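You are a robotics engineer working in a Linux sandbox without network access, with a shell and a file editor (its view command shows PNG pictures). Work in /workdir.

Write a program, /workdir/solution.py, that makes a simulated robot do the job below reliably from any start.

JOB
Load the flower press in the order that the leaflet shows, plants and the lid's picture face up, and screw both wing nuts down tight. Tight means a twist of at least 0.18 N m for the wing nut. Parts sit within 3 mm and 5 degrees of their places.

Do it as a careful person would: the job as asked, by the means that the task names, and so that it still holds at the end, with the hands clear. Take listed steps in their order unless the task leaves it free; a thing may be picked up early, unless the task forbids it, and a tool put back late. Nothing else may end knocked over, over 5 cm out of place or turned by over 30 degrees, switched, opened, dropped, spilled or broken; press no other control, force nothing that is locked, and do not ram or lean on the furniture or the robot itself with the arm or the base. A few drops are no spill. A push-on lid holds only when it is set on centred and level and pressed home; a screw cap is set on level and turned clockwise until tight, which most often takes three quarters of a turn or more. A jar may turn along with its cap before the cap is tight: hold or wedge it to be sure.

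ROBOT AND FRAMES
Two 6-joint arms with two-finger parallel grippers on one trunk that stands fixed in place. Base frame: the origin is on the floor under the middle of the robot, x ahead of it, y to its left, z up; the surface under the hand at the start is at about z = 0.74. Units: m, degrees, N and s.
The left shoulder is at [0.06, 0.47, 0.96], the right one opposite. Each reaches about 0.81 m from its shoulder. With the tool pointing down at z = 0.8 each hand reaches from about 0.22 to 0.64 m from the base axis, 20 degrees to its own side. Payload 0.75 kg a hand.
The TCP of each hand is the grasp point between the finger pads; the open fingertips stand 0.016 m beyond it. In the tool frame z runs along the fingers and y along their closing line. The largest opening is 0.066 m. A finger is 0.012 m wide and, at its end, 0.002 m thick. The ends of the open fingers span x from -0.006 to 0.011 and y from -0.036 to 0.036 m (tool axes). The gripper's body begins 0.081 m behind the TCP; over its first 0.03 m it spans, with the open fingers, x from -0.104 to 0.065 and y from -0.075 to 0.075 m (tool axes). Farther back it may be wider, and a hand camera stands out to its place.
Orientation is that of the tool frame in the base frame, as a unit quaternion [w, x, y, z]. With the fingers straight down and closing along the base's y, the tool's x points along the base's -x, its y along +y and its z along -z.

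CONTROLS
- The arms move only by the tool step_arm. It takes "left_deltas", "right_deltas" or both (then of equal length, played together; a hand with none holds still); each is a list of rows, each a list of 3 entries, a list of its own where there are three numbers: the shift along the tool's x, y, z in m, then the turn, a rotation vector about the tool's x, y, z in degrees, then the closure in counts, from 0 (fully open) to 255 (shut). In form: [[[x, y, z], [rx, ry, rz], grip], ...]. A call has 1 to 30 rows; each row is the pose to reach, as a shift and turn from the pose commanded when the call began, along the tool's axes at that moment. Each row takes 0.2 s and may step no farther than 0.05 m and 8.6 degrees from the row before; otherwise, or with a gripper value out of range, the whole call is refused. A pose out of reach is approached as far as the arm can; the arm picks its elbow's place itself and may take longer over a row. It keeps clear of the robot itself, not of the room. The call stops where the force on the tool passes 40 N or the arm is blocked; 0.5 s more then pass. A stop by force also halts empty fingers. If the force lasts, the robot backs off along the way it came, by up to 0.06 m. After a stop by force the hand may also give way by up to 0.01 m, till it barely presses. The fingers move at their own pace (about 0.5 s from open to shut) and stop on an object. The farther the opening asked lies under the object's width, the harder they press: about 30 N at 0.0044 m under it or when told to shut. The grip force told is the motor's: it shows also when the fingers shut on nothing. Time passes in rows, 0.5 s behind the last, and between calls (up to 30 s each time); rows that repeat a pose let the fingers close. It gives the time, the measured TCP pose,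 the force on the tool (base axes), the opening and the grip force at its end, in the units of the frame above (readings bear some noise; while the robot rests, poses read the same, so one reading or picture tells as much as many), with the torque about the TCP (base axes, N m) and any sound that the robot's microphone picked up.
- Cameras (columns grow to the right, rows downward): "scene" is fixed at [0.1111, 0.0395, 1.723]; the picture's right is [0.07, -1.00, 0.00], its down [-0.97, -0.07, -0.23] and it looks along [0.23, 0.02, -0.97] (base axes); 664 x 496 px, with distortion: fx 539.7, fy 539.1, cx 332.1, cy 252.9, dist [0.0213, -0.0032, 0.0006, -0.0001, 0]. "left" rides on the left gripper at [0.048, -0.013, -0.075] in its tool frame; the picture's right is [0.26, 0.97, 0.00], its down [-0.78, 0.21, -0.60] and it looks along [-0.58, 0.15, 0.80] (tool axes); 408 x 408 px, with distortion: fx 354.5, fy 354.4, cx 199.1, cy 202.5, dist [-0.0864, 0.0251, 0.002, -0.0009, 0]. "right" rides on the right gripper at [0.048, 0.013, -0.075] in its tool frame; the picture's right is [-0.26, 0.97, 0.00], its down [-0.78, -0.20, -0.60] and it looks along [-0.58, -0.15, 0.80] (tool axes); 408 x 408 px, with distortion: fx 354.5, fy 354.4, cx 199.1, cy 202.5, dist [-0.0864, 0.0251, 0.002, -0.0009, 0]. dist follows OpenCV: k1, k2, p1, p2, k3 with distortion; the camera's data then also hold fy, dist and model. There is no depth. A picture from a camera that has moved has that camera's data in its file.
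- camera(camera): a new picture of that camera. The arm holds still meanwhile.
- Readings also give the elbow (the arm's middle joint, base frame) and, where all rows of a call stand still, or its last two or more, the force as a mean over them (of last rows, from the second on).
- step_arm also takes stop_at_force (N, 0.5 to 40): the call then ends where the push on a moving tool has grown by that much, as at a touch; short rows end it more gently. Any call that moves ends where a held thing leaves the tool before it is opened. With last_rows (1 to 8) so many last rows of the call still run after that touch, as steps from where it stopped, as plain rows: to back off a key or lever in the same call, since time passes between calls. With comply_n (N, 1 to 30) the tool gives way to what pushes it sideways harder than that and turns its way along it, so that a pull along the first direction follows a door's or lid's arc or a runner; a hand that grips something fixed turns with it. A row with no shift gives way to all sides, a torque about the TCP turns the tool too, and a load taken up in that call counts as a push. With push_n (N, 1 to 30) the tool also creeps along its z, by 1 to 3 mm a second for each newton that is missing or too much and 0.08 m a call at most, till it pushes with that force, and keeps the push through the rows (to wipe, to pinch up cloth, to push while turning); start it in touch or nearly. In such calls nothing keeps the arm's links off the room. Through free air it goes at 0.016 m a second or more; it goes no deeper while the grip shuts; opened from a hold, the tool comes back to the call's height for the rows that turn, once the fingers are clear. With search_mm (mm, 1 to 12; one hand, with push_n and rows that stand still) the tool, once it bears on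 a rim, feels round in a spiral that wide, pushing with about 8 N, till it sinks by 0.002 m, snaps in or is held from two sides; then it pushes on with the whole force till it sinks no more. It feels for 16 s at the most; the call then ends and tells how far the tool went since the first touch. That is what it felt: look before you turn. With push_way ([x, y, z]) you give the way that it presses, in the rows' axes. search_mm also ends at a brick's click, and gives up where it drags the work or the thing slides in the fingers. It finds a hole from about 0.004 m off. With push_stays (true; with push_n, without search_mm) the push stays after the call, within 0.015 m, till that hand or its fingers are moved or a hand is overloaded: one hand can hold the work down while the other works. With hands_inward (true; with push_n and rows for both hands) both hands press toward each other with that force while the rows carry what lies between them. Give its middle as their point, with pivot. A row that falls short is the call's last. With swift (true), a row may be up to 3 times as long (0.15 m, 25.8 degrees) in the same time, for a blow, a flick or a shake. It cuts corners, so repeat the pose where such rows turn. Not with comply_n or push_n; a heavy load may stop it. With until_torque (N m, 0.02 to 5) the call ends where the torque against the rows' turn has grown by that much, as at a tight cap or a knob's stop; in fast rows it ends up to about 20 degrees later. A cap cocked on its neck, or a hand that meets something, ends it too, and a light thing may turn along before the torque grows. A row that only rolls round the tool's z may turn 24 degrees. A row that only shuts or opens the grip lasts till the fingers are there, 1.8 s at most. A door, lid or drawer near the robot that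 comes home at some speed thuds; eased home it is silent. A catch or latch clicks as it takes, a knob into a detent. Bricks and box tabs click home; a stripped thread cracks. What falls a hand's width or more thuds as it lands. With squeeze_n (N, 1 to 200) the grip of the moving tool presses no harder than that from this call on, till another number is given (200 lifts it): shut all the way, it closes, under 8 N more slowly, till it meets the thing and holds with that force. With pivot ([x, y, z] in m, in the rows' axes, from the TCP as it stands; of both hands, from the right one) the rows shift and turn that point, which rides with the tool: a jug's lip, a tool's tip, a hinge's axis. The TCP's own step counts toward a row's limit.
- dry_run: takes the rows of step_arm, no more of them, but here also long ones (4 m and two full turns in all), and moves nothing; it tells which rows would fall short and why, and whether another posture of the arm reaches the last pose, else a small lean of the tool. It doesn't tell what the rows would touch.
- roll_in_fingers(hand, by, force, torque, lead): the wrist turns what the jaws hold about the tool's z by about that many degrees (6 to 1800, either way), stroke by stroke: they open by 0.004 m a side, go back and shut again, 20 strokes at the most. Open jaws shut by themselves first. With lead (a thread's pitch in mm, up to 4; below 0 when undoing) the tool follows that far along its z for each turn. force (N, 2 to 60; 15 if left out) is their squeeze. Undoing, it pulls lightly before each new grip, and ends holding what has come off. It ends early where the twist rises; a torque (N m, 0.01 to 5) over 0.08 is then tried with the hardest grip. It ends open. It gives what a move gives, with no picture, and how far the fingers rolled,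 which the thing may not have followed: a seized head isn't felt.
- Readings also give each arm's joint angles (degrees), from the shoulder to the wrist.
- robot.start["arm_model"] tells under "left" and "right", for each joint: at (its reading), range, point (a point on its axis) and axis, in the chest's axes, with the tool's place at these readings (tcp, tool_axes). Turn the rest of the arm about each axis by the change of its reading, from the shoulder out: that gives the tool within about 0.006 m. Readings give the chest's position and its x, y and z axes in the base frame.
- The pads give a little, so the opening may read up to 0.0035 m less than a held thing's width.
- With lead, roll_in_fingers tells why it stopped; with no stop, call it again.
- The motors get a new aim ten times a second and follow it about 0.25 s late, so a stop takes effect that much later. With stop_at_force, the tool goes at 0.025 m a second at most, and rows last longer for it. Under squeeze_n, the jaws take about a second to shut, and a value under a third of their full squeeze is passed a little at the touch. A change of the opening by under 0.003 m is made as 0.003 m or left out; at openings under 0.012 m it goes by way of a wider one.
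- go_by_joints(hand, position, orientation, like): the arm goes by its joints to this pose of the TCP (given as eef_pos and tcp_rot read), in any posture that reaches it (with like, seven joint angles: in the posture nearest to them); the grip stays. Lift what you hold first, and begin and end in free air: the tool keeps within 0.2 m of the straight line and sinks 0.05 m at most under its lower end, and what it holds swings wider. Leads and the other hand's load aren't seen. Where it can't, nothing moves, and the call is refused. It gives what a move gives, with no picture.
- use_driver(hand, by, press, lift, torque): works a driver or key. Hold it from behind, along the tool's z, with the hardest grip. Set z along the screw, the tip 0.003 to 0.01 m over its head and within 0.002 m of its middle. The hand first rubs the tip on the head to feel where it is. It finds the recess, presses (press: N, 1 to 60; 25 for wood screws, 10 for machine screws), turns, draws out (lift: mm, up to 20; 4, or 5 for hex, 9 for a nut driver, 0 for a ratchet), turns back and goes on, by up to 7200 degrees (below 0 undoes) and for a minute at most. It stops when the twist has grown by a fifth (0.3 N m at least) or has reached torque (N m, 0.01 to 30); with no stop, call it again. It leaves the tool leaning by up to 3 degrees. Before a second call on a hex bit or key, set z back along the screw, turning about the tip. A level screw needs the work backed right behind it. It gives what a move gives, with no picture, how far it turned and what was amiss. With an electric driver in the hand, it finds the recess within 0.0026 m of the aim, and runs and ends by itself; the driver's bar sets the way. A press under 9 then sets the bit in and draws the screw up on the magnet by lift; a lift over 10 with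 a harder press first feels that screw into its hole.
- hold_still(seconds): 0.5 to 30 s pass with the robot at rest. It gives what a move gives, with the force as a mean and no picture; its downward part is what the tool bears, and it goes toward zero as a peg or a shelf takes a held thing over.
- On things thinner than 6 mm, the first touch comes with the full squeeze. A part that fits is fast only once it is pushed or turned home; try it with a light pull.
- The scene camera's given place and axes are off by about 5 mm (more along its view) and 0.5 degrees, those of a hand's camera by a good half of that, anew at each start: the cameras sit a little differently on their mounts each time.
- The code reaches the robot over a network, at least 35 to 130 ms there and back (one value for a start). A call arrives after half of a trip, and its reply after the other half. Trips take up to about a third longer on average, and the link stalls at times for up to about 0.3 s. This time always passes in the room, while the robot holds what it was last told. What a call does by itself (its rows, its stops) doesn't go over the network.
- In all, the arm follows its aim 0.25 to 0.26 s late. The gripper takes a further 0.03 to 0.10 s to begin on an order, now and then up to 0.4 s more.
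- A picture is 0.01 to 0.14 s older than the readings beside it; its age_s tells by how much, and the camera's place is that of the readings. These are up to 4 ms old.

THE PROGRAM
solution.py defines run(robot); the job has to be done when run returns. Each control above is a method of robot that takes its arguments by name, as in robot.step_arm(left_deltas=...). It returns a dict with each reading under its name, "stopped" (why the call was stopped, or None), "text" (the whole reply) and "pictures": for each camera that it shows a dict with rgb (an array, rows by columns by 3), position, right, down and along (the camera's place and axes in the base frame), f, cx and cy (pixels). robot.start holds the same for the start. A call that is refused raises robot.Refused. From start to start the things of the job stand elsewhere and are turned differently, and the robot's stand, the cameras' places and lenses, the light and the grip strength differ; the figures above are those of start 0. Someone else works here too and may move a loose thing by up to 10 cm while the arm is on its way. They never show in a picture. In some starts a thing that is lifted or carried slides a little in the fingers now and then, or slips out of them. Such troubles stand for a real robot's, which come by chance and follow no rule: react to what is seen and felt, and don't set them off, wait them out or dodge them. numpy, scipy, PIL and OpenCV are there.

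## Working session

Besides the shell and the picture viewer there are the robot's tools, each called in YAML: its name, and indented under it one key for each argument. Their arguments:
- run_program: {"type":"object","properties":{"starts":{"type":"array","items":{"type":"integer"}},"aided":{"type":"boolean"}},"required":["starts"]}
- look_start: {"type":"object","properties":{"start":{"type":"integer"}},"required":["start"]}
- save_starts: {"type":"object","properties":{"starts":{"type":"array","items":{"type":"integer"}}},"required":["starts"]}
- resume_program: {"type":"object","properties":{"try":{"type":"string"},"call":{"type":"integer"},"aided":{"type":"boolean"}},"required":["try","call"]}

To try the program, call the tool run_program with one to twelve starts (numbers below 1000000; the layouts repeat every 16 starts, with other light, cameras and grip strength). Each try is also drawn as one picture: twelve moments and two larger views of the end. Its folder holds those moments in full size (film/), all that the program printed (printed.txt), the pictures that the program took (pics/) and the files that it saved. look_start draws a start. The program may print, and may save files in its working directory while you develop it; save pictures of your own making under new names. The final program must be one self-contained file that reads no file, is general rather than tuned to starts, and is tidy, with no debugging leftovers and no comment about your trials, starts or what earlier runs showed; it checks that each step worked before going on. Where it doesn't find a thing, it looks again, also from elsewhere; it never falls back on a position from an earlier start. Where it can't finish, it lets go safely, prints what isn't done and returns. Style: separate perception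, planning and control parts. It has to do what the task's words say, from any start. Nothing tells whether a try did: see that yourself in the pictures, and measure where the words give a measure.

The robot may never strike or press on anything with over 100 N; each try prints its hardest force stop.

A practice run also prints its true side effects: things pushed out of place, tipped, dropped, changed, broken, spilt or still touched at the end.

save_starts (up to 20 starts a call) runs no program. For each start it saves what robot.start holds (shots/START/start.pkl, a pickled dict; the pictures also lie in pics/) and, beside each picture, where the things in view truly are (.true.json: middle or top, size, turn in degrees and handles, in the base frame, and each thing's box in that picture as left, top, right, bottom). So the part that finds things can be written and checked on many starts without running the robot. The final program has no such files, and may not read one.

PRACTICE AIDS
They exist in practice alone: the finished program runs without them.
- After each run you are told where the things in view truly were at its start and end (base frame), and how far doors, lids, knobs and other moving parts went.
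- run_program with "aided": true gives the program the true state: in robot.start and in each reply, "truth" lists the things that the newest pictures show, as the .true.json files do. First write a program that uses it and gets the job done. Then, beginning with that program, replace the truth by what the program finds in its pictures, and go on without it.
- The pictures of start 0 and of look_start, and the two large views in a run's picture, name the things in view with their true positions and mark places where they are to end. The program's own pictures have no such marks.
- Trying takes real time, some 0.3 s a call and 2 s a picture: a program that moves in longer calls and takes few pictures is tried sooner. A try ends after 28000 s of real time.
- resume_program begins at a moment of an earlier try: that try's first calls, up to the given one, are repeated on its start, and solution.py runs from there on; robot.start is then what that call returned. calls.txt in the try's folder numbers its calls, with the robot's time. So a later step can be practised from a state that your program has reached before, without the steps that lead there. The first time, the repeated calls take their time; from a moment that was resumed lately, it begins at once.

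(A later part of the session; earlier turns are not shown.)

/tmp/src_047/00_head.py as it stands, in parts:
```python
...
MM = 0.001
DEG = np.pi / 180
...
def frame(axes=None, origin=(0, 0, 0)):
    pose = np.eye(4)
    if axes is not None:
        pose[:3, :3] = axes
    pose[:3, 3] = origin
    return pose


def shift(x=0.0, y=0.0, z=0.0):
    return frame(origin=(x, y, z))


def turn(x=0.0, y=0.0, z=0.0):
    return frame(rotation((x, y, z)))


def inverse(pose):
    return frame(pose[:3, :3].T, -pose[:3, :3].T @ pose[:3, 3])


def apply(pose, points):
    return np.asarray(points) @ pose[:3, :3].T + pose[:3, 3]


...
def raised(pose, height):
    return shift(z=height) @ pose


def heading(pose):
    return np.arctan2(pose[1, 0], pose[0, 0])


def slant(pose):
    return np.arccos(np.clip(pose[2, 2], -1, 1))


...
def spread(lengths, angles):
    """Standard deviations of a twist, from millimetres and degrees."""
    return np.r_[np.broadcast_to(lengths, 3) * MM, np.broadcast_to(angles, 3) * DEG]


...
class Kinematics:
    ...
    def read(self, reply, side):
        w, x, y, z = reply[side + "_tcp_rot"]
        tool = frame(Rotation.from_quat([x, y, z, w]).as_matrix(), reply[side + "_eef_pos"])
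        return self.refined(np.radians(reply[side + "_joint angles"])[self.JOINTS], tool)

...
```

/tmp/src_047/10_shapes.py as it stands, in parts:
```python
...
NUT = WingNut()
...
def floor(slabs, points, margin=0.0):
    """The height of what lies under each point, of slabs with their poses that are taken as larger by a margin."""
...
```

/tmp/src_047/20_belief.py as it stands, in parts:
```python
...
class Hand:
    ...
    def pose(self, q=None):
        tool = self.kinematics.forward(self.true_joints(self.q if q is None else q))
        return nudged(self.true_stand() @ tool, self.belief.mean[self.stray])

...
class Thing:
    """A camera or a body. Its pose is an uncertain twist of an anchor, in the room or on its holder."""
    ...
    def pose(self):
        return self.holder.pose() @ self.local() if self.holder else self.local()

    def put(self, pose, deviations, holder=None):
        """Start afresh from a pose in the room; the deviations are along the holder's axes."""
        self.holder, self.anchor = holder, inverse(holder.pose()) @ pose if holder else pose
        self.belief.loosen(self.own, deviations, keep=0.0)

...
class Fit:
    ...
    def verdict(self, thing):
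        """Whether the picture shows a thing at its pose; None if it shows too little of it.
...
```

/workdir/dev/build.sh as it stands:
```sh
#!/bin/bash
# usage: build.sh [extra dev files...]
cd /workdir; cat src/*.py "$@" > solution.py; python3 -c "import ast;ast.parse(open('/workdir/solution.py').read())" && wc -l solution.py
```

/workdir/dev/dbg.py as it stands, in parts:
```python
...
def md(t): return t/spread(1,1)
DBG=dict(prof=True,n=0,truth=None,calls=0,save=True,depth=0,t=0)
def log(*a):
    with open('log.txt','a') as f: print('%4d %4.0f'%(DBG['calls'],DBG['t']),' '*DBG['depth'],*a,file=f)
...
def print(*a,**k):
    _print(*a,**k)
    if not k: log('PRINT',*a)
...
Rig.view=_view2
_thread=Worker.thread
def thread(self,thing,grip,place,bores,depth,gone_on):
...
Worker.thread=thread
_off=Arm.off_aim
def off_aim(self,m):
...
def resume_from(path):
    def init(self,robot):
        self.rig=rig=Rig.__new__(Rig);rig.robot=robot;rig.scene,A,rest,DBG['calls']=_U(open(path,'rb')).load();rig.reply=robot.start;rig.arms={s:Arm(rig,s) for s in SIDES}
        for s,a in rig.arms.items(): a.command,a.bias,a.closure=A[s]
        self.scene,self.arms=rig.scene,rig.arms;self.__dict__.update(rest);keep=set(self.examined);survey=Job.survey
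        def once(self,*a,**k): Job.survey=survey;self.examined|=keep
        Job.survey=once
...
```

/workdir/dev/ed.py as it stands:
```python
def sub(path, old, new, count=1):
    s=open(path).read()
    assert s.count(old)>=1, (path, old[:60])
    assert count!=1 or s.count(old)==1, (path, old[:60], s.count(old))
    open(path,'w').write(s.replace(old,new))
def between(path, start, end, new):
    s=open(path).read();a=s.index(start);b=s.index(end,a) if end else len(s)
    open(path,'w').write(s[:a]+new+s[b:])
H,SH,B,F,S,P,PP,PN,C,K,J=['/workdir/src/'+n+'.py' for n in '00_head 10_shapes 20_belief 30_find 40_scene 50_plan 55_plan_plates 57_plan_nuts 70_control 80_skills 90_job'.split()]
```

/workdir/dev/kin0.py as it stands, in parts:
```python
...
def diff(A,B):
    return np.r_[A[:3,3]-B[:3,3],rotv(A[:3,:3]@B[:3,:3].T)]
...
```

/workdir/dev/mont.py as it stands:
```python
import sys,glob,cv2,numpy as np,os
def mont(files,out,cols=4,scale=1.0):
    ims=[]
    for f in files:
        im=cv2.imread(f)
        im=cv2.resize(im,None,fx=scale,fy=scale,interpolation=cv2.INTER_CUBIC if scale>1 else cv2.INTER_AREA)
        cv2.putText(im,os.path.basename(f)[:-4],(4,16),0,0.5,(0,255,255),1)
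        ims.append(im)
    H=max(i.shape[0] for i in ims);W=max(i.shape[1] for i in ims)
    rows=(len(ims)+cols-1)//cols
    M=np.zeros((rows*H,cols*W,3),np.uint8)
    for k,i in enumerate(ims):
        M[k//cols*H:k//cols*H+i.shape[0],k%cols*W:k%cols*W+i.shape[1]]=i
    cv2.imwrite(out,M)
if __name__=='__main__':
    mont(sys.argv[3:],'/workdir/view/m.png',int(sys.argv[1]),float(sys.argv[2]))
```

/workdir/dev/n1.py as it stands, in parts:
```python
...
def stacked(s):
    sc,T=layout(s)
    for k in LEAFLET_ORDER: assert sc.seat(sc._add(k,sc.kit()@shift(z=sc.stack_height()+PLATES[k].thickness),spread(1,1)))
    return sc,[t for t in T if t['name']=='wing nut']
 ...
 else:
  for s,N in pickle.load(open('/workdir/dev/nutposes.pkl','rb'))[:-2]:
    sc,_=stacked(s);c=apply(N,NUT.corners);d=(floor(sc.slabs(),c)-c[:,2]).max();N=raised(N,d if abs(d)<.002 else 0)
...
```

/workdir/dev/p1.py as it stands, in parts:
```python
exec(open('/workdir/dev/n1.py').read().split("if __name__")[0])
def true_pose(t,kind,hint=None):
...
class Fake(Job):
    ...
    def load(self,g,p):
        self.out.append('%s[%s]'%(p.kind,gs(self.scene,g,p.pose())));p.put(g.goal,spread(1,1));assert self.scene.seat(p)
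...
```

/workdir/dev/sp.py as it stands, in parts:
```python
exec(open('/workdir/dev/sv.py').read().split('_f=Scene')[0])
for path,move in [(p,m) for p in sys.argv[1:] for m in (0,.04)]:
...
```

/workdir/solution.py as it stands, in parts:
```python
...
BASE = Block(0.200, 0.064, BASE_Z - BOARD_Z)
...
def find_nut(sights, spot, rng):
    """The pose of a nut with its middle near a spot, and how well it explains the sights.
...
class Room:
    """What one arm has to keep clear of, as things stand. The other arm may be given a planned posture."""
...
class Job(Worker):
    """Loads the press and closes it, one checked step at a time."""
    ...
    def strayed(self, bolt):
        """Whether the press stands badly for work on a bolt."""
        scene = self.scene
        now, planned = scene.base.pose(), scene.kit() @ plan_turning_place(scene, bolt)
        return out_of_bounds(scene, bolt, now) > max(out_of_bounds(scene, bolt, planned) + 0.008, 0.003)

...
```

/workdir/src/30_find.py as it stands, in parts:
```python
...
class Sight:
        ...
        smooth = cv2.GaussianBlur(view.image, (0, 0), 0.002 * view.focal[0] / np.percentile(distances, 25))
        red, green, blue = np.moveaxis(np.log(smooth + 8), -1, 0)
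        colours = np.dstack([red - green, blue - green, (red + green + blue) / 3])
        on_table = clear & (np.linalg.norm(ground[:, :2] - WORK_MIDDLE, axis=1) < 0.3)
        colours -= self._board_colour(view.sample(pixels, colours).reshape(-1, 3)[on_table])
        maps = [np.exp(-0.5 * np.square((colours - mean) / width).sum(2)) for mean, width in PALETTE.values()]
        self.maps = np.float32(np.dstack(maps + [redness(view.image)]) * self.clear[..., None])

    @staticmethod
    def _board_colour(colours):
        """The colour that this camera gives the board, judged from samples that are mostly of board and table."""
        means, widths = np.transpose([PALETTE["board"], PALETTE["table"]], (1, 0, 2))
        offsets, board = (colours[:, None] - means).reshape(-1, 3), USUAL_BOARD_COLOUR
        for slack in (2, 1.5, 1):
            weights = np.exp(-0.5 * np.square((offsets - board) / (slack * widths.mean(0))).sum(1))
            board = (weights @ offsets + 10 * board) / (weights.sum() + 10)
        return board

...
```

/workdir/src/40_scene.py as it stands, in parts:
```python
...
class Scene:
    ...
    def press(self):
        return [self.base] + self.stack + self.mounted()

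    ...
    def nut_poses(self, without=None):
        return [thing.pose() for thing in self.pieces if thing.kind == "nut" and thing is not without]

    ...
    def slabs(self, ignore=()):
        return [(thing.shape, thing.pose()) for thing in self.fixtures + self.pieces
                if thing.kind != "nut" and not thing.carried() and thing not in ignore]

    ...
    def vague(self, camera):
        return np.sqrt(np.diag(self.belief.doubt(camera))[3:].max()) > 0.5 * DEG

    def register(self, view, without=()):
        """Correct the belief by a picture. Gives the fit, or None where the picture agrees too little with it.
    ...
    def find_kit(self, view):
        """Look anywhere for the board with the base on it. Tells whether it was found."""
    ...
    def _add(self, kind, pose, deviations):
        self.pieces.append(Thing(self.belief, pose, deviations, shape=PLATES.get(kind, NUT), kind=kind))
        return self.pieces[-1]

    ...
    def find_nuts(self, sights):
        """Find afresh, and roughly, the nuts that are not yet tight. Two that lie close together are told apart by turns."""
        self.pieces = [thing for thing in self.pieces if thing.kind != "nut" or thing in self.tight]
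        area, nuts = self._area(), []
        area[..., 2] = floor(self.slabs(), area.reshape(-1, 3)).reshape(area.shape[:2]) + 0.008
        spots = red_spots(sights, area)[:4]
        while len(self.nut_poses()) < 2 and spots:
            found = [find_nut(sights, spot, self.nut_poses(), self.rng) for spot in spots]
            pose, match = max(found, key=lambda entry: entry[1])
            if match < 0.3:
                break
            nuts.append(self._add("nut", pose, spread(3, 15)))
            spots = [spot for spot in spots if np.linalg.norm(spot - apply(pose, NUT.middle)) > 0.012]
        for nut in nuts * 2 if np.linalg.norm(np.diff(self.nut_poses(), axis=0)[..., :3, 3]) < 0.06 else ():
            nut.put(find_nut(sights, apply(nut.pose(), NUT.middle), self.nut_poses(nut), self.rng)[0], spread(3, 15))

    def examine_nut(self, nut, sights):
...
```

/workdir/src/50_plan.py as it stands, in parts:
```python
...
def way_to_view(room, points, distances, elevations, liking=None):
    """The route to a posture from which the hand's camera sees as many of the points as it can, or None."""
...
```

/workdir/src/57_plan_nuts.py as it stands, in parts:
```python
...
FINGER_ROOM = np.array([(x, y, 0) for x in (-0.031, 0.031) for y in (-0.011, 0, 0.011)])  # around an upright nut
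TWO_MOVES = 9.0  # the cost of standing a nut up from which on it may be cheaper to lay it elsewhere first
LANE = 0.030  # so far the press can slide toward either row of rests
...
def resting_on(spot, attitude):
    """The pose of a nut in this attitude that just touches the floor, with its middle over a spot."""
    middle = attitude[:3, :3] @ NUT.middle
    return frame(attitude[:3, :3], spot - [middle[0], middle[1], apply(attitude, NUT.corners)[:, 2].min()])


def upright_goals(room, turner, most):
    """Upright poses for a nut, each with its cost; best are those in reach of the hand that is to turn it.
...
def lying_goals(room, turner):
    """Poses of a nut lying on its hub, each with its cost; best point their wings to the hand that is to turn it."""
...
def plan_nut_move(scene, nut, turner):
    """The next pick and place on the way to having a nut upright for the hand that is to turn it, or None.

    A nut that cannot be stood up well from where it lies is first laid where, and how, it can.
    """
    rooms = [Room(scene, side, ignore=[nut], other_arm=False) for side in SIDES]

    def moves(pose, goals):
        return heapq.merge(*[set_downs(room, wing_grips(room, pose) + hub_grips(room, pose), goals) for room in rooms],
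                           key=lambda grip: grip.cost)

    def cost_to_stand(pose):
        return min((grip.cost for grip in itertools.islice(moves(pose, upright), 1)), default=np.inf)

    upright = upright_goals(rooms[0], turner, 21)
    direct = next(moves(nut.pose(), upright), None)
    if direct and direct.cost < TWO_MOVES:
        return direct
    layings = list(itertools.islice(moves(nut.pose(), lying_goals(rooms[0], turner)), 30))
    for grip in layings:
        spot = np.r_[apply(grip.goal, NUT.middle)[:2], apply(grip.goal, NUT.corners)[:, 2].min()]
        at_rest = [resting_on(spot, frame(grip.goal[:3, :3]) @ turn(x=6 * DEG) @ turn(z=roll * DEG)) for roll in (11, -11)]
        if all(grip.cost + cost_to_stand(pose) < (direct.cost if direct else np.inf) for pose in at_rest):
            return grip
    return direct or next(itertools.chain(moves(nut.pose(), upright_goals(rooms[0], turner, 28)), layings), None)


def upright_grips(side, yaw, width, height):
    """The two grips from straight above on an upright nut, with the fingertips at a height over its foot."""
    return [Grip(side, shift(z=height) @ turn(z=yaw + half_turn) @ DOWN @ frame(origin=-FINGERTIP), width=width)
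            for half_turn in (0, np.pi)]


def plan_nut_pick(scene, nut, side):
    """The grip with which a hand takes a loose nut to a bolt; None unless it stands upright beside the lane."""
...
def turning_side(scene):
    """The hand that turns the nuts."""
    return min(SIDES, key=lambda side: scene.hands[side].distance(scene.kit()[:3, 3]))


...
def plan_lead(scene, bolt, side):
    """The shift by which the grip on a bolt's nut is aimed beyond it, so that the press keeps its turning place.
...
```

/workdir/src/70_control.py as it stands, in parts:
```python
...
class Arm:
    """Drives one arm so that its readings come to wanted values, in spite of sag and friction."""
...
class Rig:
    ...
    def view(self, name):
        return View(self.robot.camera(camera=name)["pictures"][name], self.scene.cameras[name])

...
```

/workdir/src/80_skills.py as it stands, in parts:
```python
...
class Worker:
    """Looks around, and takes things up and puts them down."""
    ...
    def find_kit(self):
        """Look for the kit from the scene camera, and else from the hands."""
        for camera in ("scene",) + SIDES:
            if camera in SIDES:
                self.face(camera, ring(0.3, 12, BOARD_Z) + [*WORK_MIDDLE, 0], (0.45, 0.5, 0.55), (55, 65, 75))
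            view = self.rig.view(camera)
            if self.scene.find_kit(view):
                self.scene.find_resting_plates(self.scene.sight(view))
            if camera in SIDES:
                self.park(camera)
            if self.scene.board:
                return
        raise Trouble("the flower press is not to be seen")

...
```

```bash
cd /workdir; export OMP_NUM_THREADS=1; tail -22 dev/p1.py | cut -c1-220; cat dev/sv.py | cut -c1-200 | head -40
```

```text
    return '%s l%.0f x%.0f d%.0f e%.0f/%.0f c%.1f'%(g.side[0],slant(g.tool@DOWN)/DEG,apply(g.tool,FINGERTIP)[0]/MM,-apply(g.tool,FINGERTIP)[2]/MM,e(p),e(g.goal),g.cost)
class Fake(Job):
    def __init__(self,sc): self.scene=sc;self.out=[];self.examined=set()
    def load(self,g,p):
        self.out.append('%s[%s]'%(p.kind,gs(self.scene,g,p.pose())));p.put(g.goal,spread(1,1));assert self.scene.seat(p)
    def take(self,p,g): self.out.append('aside %s[%s]->%s'%(p.kind,gs(self.scene,g,p.pose()) if p.kind!='nut' else '',((inverse(self.scene.kit())@g.goal)[:3,3]/MM).round().astype(int)))
    def set_down(self,p,g): p.put(g.goal,spread(1,1))
    def survey(self,*a):
        sc=self.scene
        if len(sc.loose(*PLATES))+len(sc.stack)<6: sc._add('fern',sc.kit()@REST_PLACES[4]@shift(z=.002),spread(1,1))
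        for p in sc.loose('fern','pansy'):
            if slant(p.pose())>.05 and not intruders(sc,p.shape,p.pose()): p.put(shift(*p.pose()[:2,3],.757)@turn(z=heading(p.pose())),spread(1,1))
    def examine(self,n): pass
def sim(sc):
    j=Fake(sc);t0=time.time()
    try:
        for _ in range(16):
            if len(sc.stack)<6: j.step_plates()
    except Trouble as e: j.out.append('!!! %s'%e)
    return ' '.join(j.out)+' %.0fs'%(time.time()-t0)
if __name__=='__main__':
    for s in map(int,sys.argv[1:]): print(s,sim(full(s)),flush=True)
exec(open('/workdir/dev/env.py').read())
KIND.update({'wing nut':'nut','flower press base':'base'})
def replay(path):
    sc,*_=load(path);V=pickle.load(open(path.replace('.pkl','_views.pkl'),'rb'));sights=[];T={}
    for v in V:
        for s,h in sc.hands.items(): h.moved_to(v['q'][s],v['gap'][s])
        view=View(v['pic'],sc.cameras[v['cam']])
        for t in v['truth'] or []: T[(t['name'],tuple(np.round(t['centre'],2)))]=t
        if not sc.board:
            if sc.find_kit(view): sc.find_resting_plates(sc.sight(view))
            continue
        if sc.register(view) or not sc.vague(view.camera): sights.append(sc.sight(view))
    return sc,sights,list(T.values())
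def report(sc,T):
    b=[t for t in T if t['name']=='flower press board'];off=np.r_[np.array(b[0]['centre'][:2])-sc.board.pose()[:2,3],0] if b else 0;out=[];used=[]
    for p in [sc.base]+[p for p in sc.pieces if p not in sc.stack]:
        c=apply(p.pose(),NUT.middle if p.kind=='nut' else (0,0,.011) if p.kind=='base' else (0,0,-p.shape.thickness/2))+off
        C=[t for t in T if KIND.get(t['name'])==p.kind]
        if not C: out.append(p.kind+'?');continue
        t=min(C,key=lambda t:np.linalg.norm(t['centre']-c));e=(c-t['centre'])/MM;y=wrapped(heading(p.pose())-t['yaw']*DEG,np.pi)/DEG
        bad=np.abs(e).max()>(5 if p.kind=='nut' else 2.6) or (p.kind!='nut' and (abs(y)>2 or abs(slant(p.pose())/DEG-t['tilt'])>2.5))
        out.append(('**%s%s y%.0f t%.0f/%d**'%(p.kind,e.round().astype(int),y,slant(p.pose())/DEG,t['tilt'])) if bad else p.kind)
    want=list(LEAFLET_ORDER[len(sc.stack):])
    for p in sc.loose(*PLATES): want.remove(p.kind)
    return 'stack %d '%len(sc.stack)+' '.join(out)+(' MISSING %s'%want if want else '')
_f=Scene._fit_to
def _ft(self,sights,things):
    r=_f(self,sights,things)
    if os.environ.get("V"): print("   ",[t.kind for t in things],(things[0].pose()[:3,3]*1000).round() if things else "","%.2f"%r)
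    return r
Scene._fit_to=_ft
if __name__=='__main__':
    for path in sys.argv[1:]:
        t0=time.time();sc,sights,T=replay(path);t1=time.time()
        r=sc.find_press(sights)
        if len(sc.stack)<6: sc.find_plates(sights)
        t2=time.time();sc.find_nuts(sights)
        print(path[-28:-4],r,report(sc,T),'%.0f+%.0f+%.0fs'%(t1-t0,t2-t1,time.time()-t2),flush=True)
```

```bash
cd /workdir; export OMP_NUM_THREADS=1; cat > dev/n2.py <<'E'
exec(open('/workdir/dev/n1.py').read().split("if __name__")[0])
for s,N in pickle.load(open('/workdir/dev/nutposes.pkl','rb'))[int(sys.argv[1])::2]:
    sc,_=stacked(s);c=apply(N,NUT.corners);d=(floor(sc.slabs(),c)-c[:,2]).max();N=raised(N,d if abs(d)<.002 else 0)
    turner=turning_side(sc);n=sc._add('nut',N,spread(1,1));out='%d t%d:'%(s,slant(N)/DEG);t0=time.time()
    for k in range(4):
        if plan_nut_pick(sc,n,turner): out+=' OK';break
        g=plan_nut_move(sc,n,turner)
        if g is None: out+=' NONE';break
        out+=' |%s%d c%.1f t%d'%(g.side[0],g.width*1000,g.cost,slant(g.goal)/DEG)
        spot=np.r_[apply(g.goal,NUT.middle)[:2],apply(g.goal,NUT.corners)[:,2].min()]
        n.put(resting_on(spot,turn(z=heading(g.goal)) if slant(g.goal)<.6 else frame(g.goal[:3,:3])@turn(x=np.sign(g.goal[2,1])*6*DEG)@turn(z=11*DEG)),spread(1,1))
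    print(out,'%.0fs'%(time.time()-t0),end=' ## ',flush=True)
E
(python3 dev/n2.py 0 > /tmp/n0.txt 2>&1; python3 dev/n2.py 1 >> /tmp/n0.txt 2>&1) & python3 dev/p1.py 0 1 2 3 4 5 6 7 8 9 10 11 12 13 14 15 | sed -e 's/ e[0-9/]* / /g' | awk '{ if ($0 ~ /!!!/) print; else {n=gsub(/aside/,"aside"); printf "%s:aside%d ", $1, n} }'; echo; python3 dev/sv.py runs/047_start100/survey0{561,596}.pkl runs/047_start101/survey0000.pkl runs/047_start97/survey0969.pkl; wait; cat /tmp/n0.txt
```

```text
0:aside1 1:aside1 2:aside1 3:aside0 4:aside1 5:aside1 6:aside0 7:aside1 8:aside2 9:aside1 10:aside0 11:aside1 12:aside1 13:aside1 14:aside0 15:aside1 
/047_start100/survey0561 True stack 6 base nut nut 2+5+28s
/047_start100/survey0596 True stack 6 base nut nut 3+0+24s
/047_start101/survey0000 False stack 0 base lid card card **card[ 3 -1  0] y0 t0/0** pansy nut nut MISSING ['fern'] 7+10+15s
s/047_start97/survey0969 True stack 6 base nut nut 2+0+9s
0 t97: |l40 c5.1 t6 OK 2s ## 1 t95: |l40 c1.4 t89 |l40 c5.4 t6 OK 12s ## 2 t94: |l40 c7.1 t13 OK 2s ## 4 t93: |l40 c1.3 t89 |l40 c4.8 t6 OK 18s ## 5 t113: |l40 c7.5 t20 OK 2s ## 6 t115: |l40 c8.2 t20 OK 2s ## 8 t113: |l40 c1.0 t89 |l40 c7.4 t20 OK 10s ## 9 t127: |l40 c1.6 t89 |l40 c4.9 t6 OK 15s ## 13 t95: |l40 c4.6 t6 OK 2s ## 14 t130: |l40 c1.5 t89 |l40 c5.8 t13 OK 12s ## 15 t98: |l40 c1.5 t89 |l40 c5.0 t6 OK 12s ## 40 t95: |r40 c1.6 t89 |l40 c4.9 t6 OK 17s ## 0 t112: |r40 c2.2 t89 |l40 c4.8 t6 OK 17s ## 1 t96: |r40 c4.8 t6 OK 2s ## 2 t94: |r40 c4.5 t6 OK 2s ## 4 t114: |r40 c1.7 t89 |l40 c7.9 t20 OK 9s ## 5 t94: |r40 c1.8 t89 |l40 c6.9 t20 OK 13s ## 6 t94: |r40 c1.7 t89 |l40 c1.3 t89 |l40 c5.0 t6 OK 46s ## 8 t95: |r40 c5.3 t13 OK 2s ## 9 t98: |r12 c4.5 t89 |l40 c4.9 t6 OK 16s ## 13 t95: |r40 c7.3 t20 OK 2s ## 14 t117: |l40 c1.1 t89 |l40 c5.8 t13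 OK 13s ## 40 t113: |l40 c1.0 t89 |l40 c7.5 t20 OK 9s ## 
```

```bash
cd /workdir; export OMP_NUM_THREADS=1; cat > /tmp/e.py <<'E'
exec(open('/workdir/dev/ed.py').read())
between(PN,'    upright = upright_goals(rooms[0], turner, 21)','def upright_grips','''    upright = upright_goals(rooms[0], turner, 21)
    best = next(moves(nut.pose(), upright), None)
    least, layings = best.cost if best else np.inf, moves(nut.pose(), lying_goals(rooms[0], turner))
    for grip in itertools.islice(layings, 20) if least > TWO_MOVES else ():
        spot = np.r_[apply(grip.goal, NUT.middle)[:2], apply(grip.goal, NUT.corners)[:, 2].min()]
        at_rest = [resting_on(spot, frame(grip.goal[:3, :3]) @ turn(x=6 * DEG) @ turn(z=roll * DEG)) for roll in (11, -11)]
        onward = max(map(cost_to_stand, at_rest))
        if grip.cost + onward < least or not best:
            best, least = grip, grip.cost + onward
        if onward < TWO_MOVES - 2:
            break
    return best or next(moves(nut.pose(), upright_goals(rooms[0], turner, 28)), None)


''')
sub(PN,'TWO_MOVES = 9.0 ','TWO_MOVES = 7.8 ')
E
python3 /tmp/e.py; (python3 dev/n2.py 0 > /tmp/n0.txt 2>&1; python3 dev/n2.py 1 >> /tmp/n0.txt 2>&1) & awk '$1<=22' runs/047_start101/log.txt | grep -v cand | cut -c1-170; python3 dev/mont.py 4 0.6 $(ls runs/047_start101/v00[012]*.jpg | head -7); wait; cat /tmp/n0.txt
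```

```text
   0    0  SURVEY
   4   11    pic scene 0.87 756 | base 117/132 card 118/118 card 118/118 card 118/118 pansy 118/118
   7   22    pic left 0.88 646 | base 119/132 card 61/61 card 138/138 card 142/142 pansy 78/78
   9   26    pic left 0.84 512 | base 113/123 card 27/27 card 69/69 card 58/58 pansy 101/101
  11   32    pic left 0.85 496 | base 128/132 card 24/24 card 92/92 card 73/73 pansy 60/60
  16   49    pic right 0.89 702 | base 127/132 card 78/78 card 129/129 card 122/123 pansy 94/94
  18   53    pic right 0.92 582 | base 107/117 card 116/116 card 142/142 card 142/142
  20   59    pic right 0.91 623 | base 129/132 card 64/64 card 142/142 card 127/127 pansy 34/34
  22   68    FIND_PRESS 
  22   68    -> False
  22   68    !! the press is not to be seen
  22   68  PRINT Trying again, as the press is not to be seen
  22   68  RECOVER
0 t97: |l40 c5.1 t6 OK 4s ## 1 t95: |l40 c1.5 t89 |l40 c4.9 t6 OK 28s ## 2 t94: |l40 c7.1 t13 OK 4s ## 4 t93: |l40 c1.3 t89 |l40 c4.8 t6 OK 13s ## 5 t113: |l40 c7.5 t20 OK 3s ## 6 t115: |l40 c1.2 t89 |l40 c4.9 t6 OK 38s ## 8 t113: |l40 c1.1 t89 |l40 c4.7 t6 OK 21s ## 9 t127: |l40 c1.6 t89 |l40 c4.9 t6 OK 20s ## 13 t95: |l40 c4.6 t6 OK 4s ## 14 t130: |l40 c1.7 t89 |l40 c5.1 t6 OK 24s ## 15 t98: |l40 c1.5 t89 |l40 c5.0 t6 OK 16s ## 40 t95: |r40 c1.6 t89 |l40 c4.9 t6 OK 23s ## 0 t112: |r40 c2.2 t89 |l40 c4.8 t6 OK 23s ## 1 t96: |r40 c4.8 t6 OK 3s ## 2 t94: |r40 c4.5 t6 OK 4s ## 4 t114: |r40 c1.8 t89 |l40 c4.8 t6 OK 21s ## 5 t94: |r40 c2.0 t89 |l40 c5.6 t13 OK 33s ## 6 t94: |r40 c1.7 t89 |l40 c5.0 t6 OK 30s ## 8 t95: |r40 c5.3 t13 OK 4s ## 9 t98: |r12 c4.5 t89 |l40 c4.9 t6 OK 22s ## 13 t95: |r40 c7.3 t20 OK 4s ## 14 t117: |l40 c1.2 t89 |l40 c5.1 t6 OK 60s ## 40 t113: |l40 c1.1 t89 |l40 c4.7 t6 OK 20s ## 
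```

View /workdir/view/m.png

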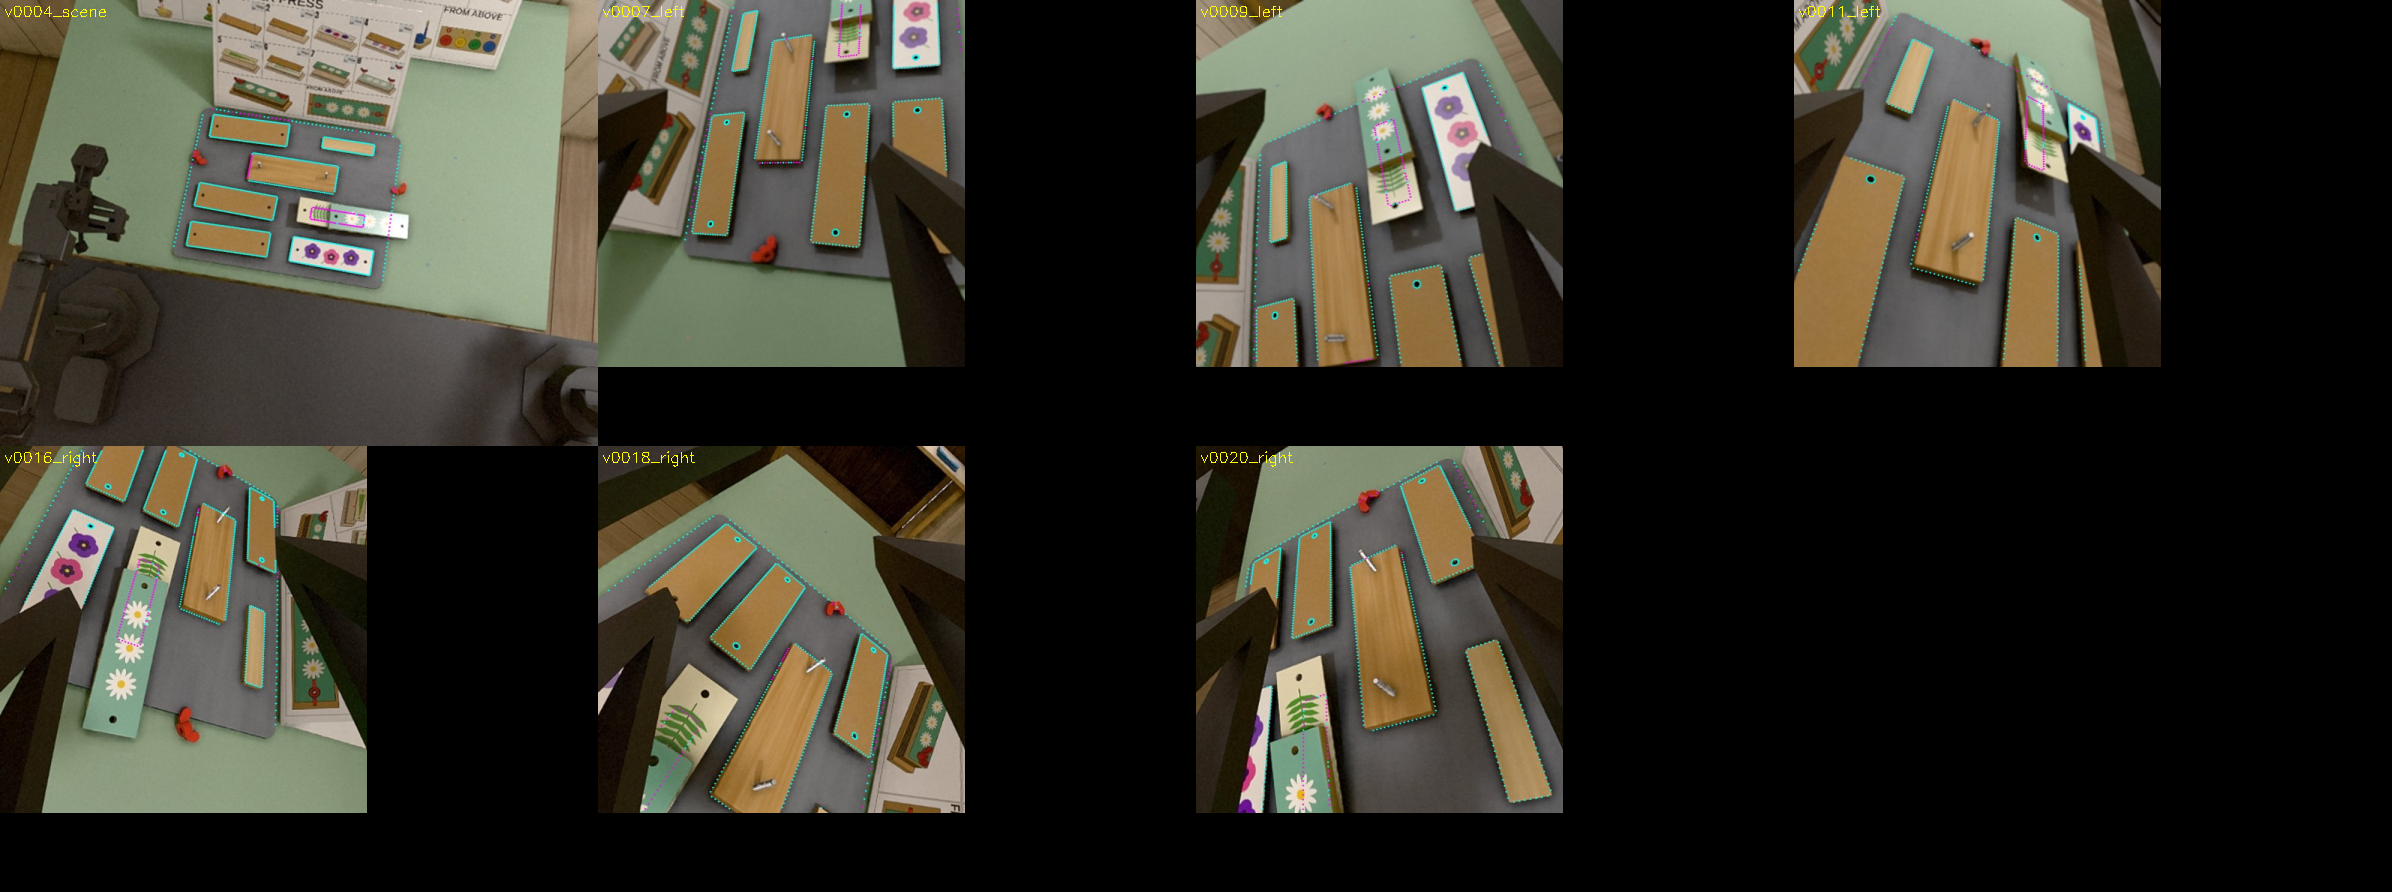

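```bash
cd /workdir; export OMP_NUM_THREADS=1; cat > /tmp/e.py <<'E'
exec(open('/workdir/dev/ed.py').read())
sub(F,'''    @staticmethod
    def _board_colour(colours):''','''    def shift(self, change):
        """Go along with a change of the belief about where everything stands."""
        camera = change @ inverse(self.to_camera)
        self.view.camera, self.to_camera = Thing(self.view.camera.belief, camera), inverse(camera)
        self.screens = [(solid, change @ pose) for solid, pose in self.screens]

    @staticmethod
    def _board_colour(colours):''')
sub(K,'''            view = self.rig.view(camera)
            fit = scene.register(view)
            if camera == "scene" and not (fit and fit.verdict(scene.board)) and scene.find_kit(view):
                fit = scene.register(view, without=scene.press() + scene.pieces)
''','''            view, board = self.rig.view(camera), scene.board.pose()
            fit = scene.register(view)
            if camera == "scene" and not (fit and fit.verdict(scene.board)) and scene.find_kit(view):
                fit = scene.register(view, without=scene.press() + scene.pieces)
            for sight in sights:
                sight.shift(scene.board.pose() @ inverse(board))
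''')
sub('/workdir/dev/sv.py','''        if sc.register(view) or not sc.vague(view.camera): sights''','''        b=sc.board.pose();f=sc.register(view)
        for s in sights: s.shift(sc.board.pose()@inverse(b))
        if f or not sc.vague(view.camera): sights''')
sub('/workdir/dev/sv.py','sc,*_=load(path);','sc,*_=load(path);sc.threaded=set();')
between('/workdir/dev/dbg.py','_thread=Worker.thread','_off=Arm.off_aim','''_offs=Worker.offsets
def offsets(self,*a):
    r=_offs(self,*a);log('AT',r.ravel()/MM);return r
Worker.offsets=offsets
''')
sub('/workdir/dev/dbg.py','''rig.reply=robot.start;''','''rig.scene.__dict__.setdefault('threaded',set());rig.reply=robot.start;''')
E
python3 /tmp/e.py; V=1 python3 dev/sv.py runs/047_start101/survey0000.pkl | grep -v "^    \['[clfp]"; (python3 dev/sv.py runs/047_start{96,97,98,100,102}/survey0000.pkl > /tmp/o1) & python3 dev/sv.py runs/047_start{103,104,108,109,110,111}/survey0000.pkl; wait; cat /tmp/o1
```

```text
    ['base'] [473. 157. 758.] 0.89
/047_start101/survey0000 True stack 0 base lid card card card pansy nut nut MISSING ['fern'] 7+7+16s
/047_start103/survey0000 True stack 0 base lid card card card fern nut nut MISSING ['pansy'] 6+7+11s
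/047_start104/survey0000 True stack 0 base lid card card card fern pansy nut nut 7+8+15s
/047_start108/survey0000 True stack 0 base lid card card card nut nut MISSING ['pansy', 'fern'] 7+7+16s
/047_start109/survey0000 True stack 0 base lid card card card fern pansy nut nut 7+8+16s
/047_start110/survey0000 True stack 0 base lid card card card fern pansy nut nut 7+8+12s
/047_start111/survey0000 True stack 0 base lid card card card pansy nut nut MISSING ['fern'] 7+8+13s
s/047_start96/survey0000 True stack 0 base lid card card card fern pansy nut nut 8+8+16s
s/047_start97/survey0000 True stack 0 base lid card card card fern pansy nut nut 8+8+15s
s/047_start98/survey0000 True stack 0 base lid card card card fern pansy nut nut 8+8+11s
/047_start100/survey0000 True stack 0 base lid card card card fern pansy nut nut 7+8+17s
/047_start102/survey0000 True stack 0 base lid card card card fern pansy nut nut 8+8+18s
```

```bash
cd /workdir; export OMP_NUM_THREADS=1; cat > /tmp/e.py <<'E'
exec(open('/workdir/dev/ed.py').read())
sub(S,'''        for nut in nuts * 2 if np.linalg.norm(np.diff(self.nut_poses(), axis=0)[..., :3, 3]) < 0.06 else ():
            nut.put(find_nut(sights, apply(nut.pose(), NUT.middle), self.nut_poses(nut), self.rng)[0], spread(3, 15))
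''','''        for nut in nuts * 2:
            others = self.nut_poses(nut)
            if any(np.linalg.norm((other - nut.pose())[:3, 3]) < 0.06 for other in others):
                nut.put(find_nut(sights, apply(nut.pose(), NUT.middle), others, self.rng)[0], spread(3, 15))
''')
sub('/workdir/dev/dbg.py','prof=True','prof=False')
E
python3 /tmp/e.py; python3 dev/sv.py runs/047_start100/survey0561.pkl runs/047_start108/survey0939.pkl; dev/build.sh dev/dbg.py; python3 -m pyflakes solution.py 2>/dev/null | head; python3 -c "
import sys;sys.path.insert(0,'.');import solution"; grep -n "viewpoint\|\.route(\|self.thread(\|gone_on" src/*.py dev/dbg.py; cat > /tmp/a.py <<'E'
exec(open('dev/env.py').read())
sc,A,rest,c=load('runs/047_start97/s0714.pkl');sc.threaded=set()
j=Job.__new__(Job);j.scene=sc
for b in (0,1):
    t=time.time();print(j.strayed(b),plan_lead(sc,b,'left')[:3,3]/MM,time.time()-t)
print(way_to_view(Room(sc,'right'),apply(sc.base.pose(), BASE.rim), (0.26, 0.32, 0.38), (45, 60)))
E
python3 /tmp/a.py; df -h /workdir | tail -1
```

```text
/047_start100/survey0561 True stack 6 base nut nut 2+5+30s
/047_start108/survey0939 True stack 6 base nut nut 3+0+10s
2867 solution.py
src/70_control.py:80:        way = Room(self.rig.scene, self.side).route(goal)
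src/90_job.py:107:        depth = self.thread(plate, grip, raised(seat, fall))
True [ 0. -0. -0.] 0.07918548583984375
True [ 2.69 -2.24 -0.  ] 0.0810546875
[array([0.48, 0.94, 0.96, 1.55, 1.21, 1.  ])]
/dev/vda        252G  5.9G   76G   8% /
```

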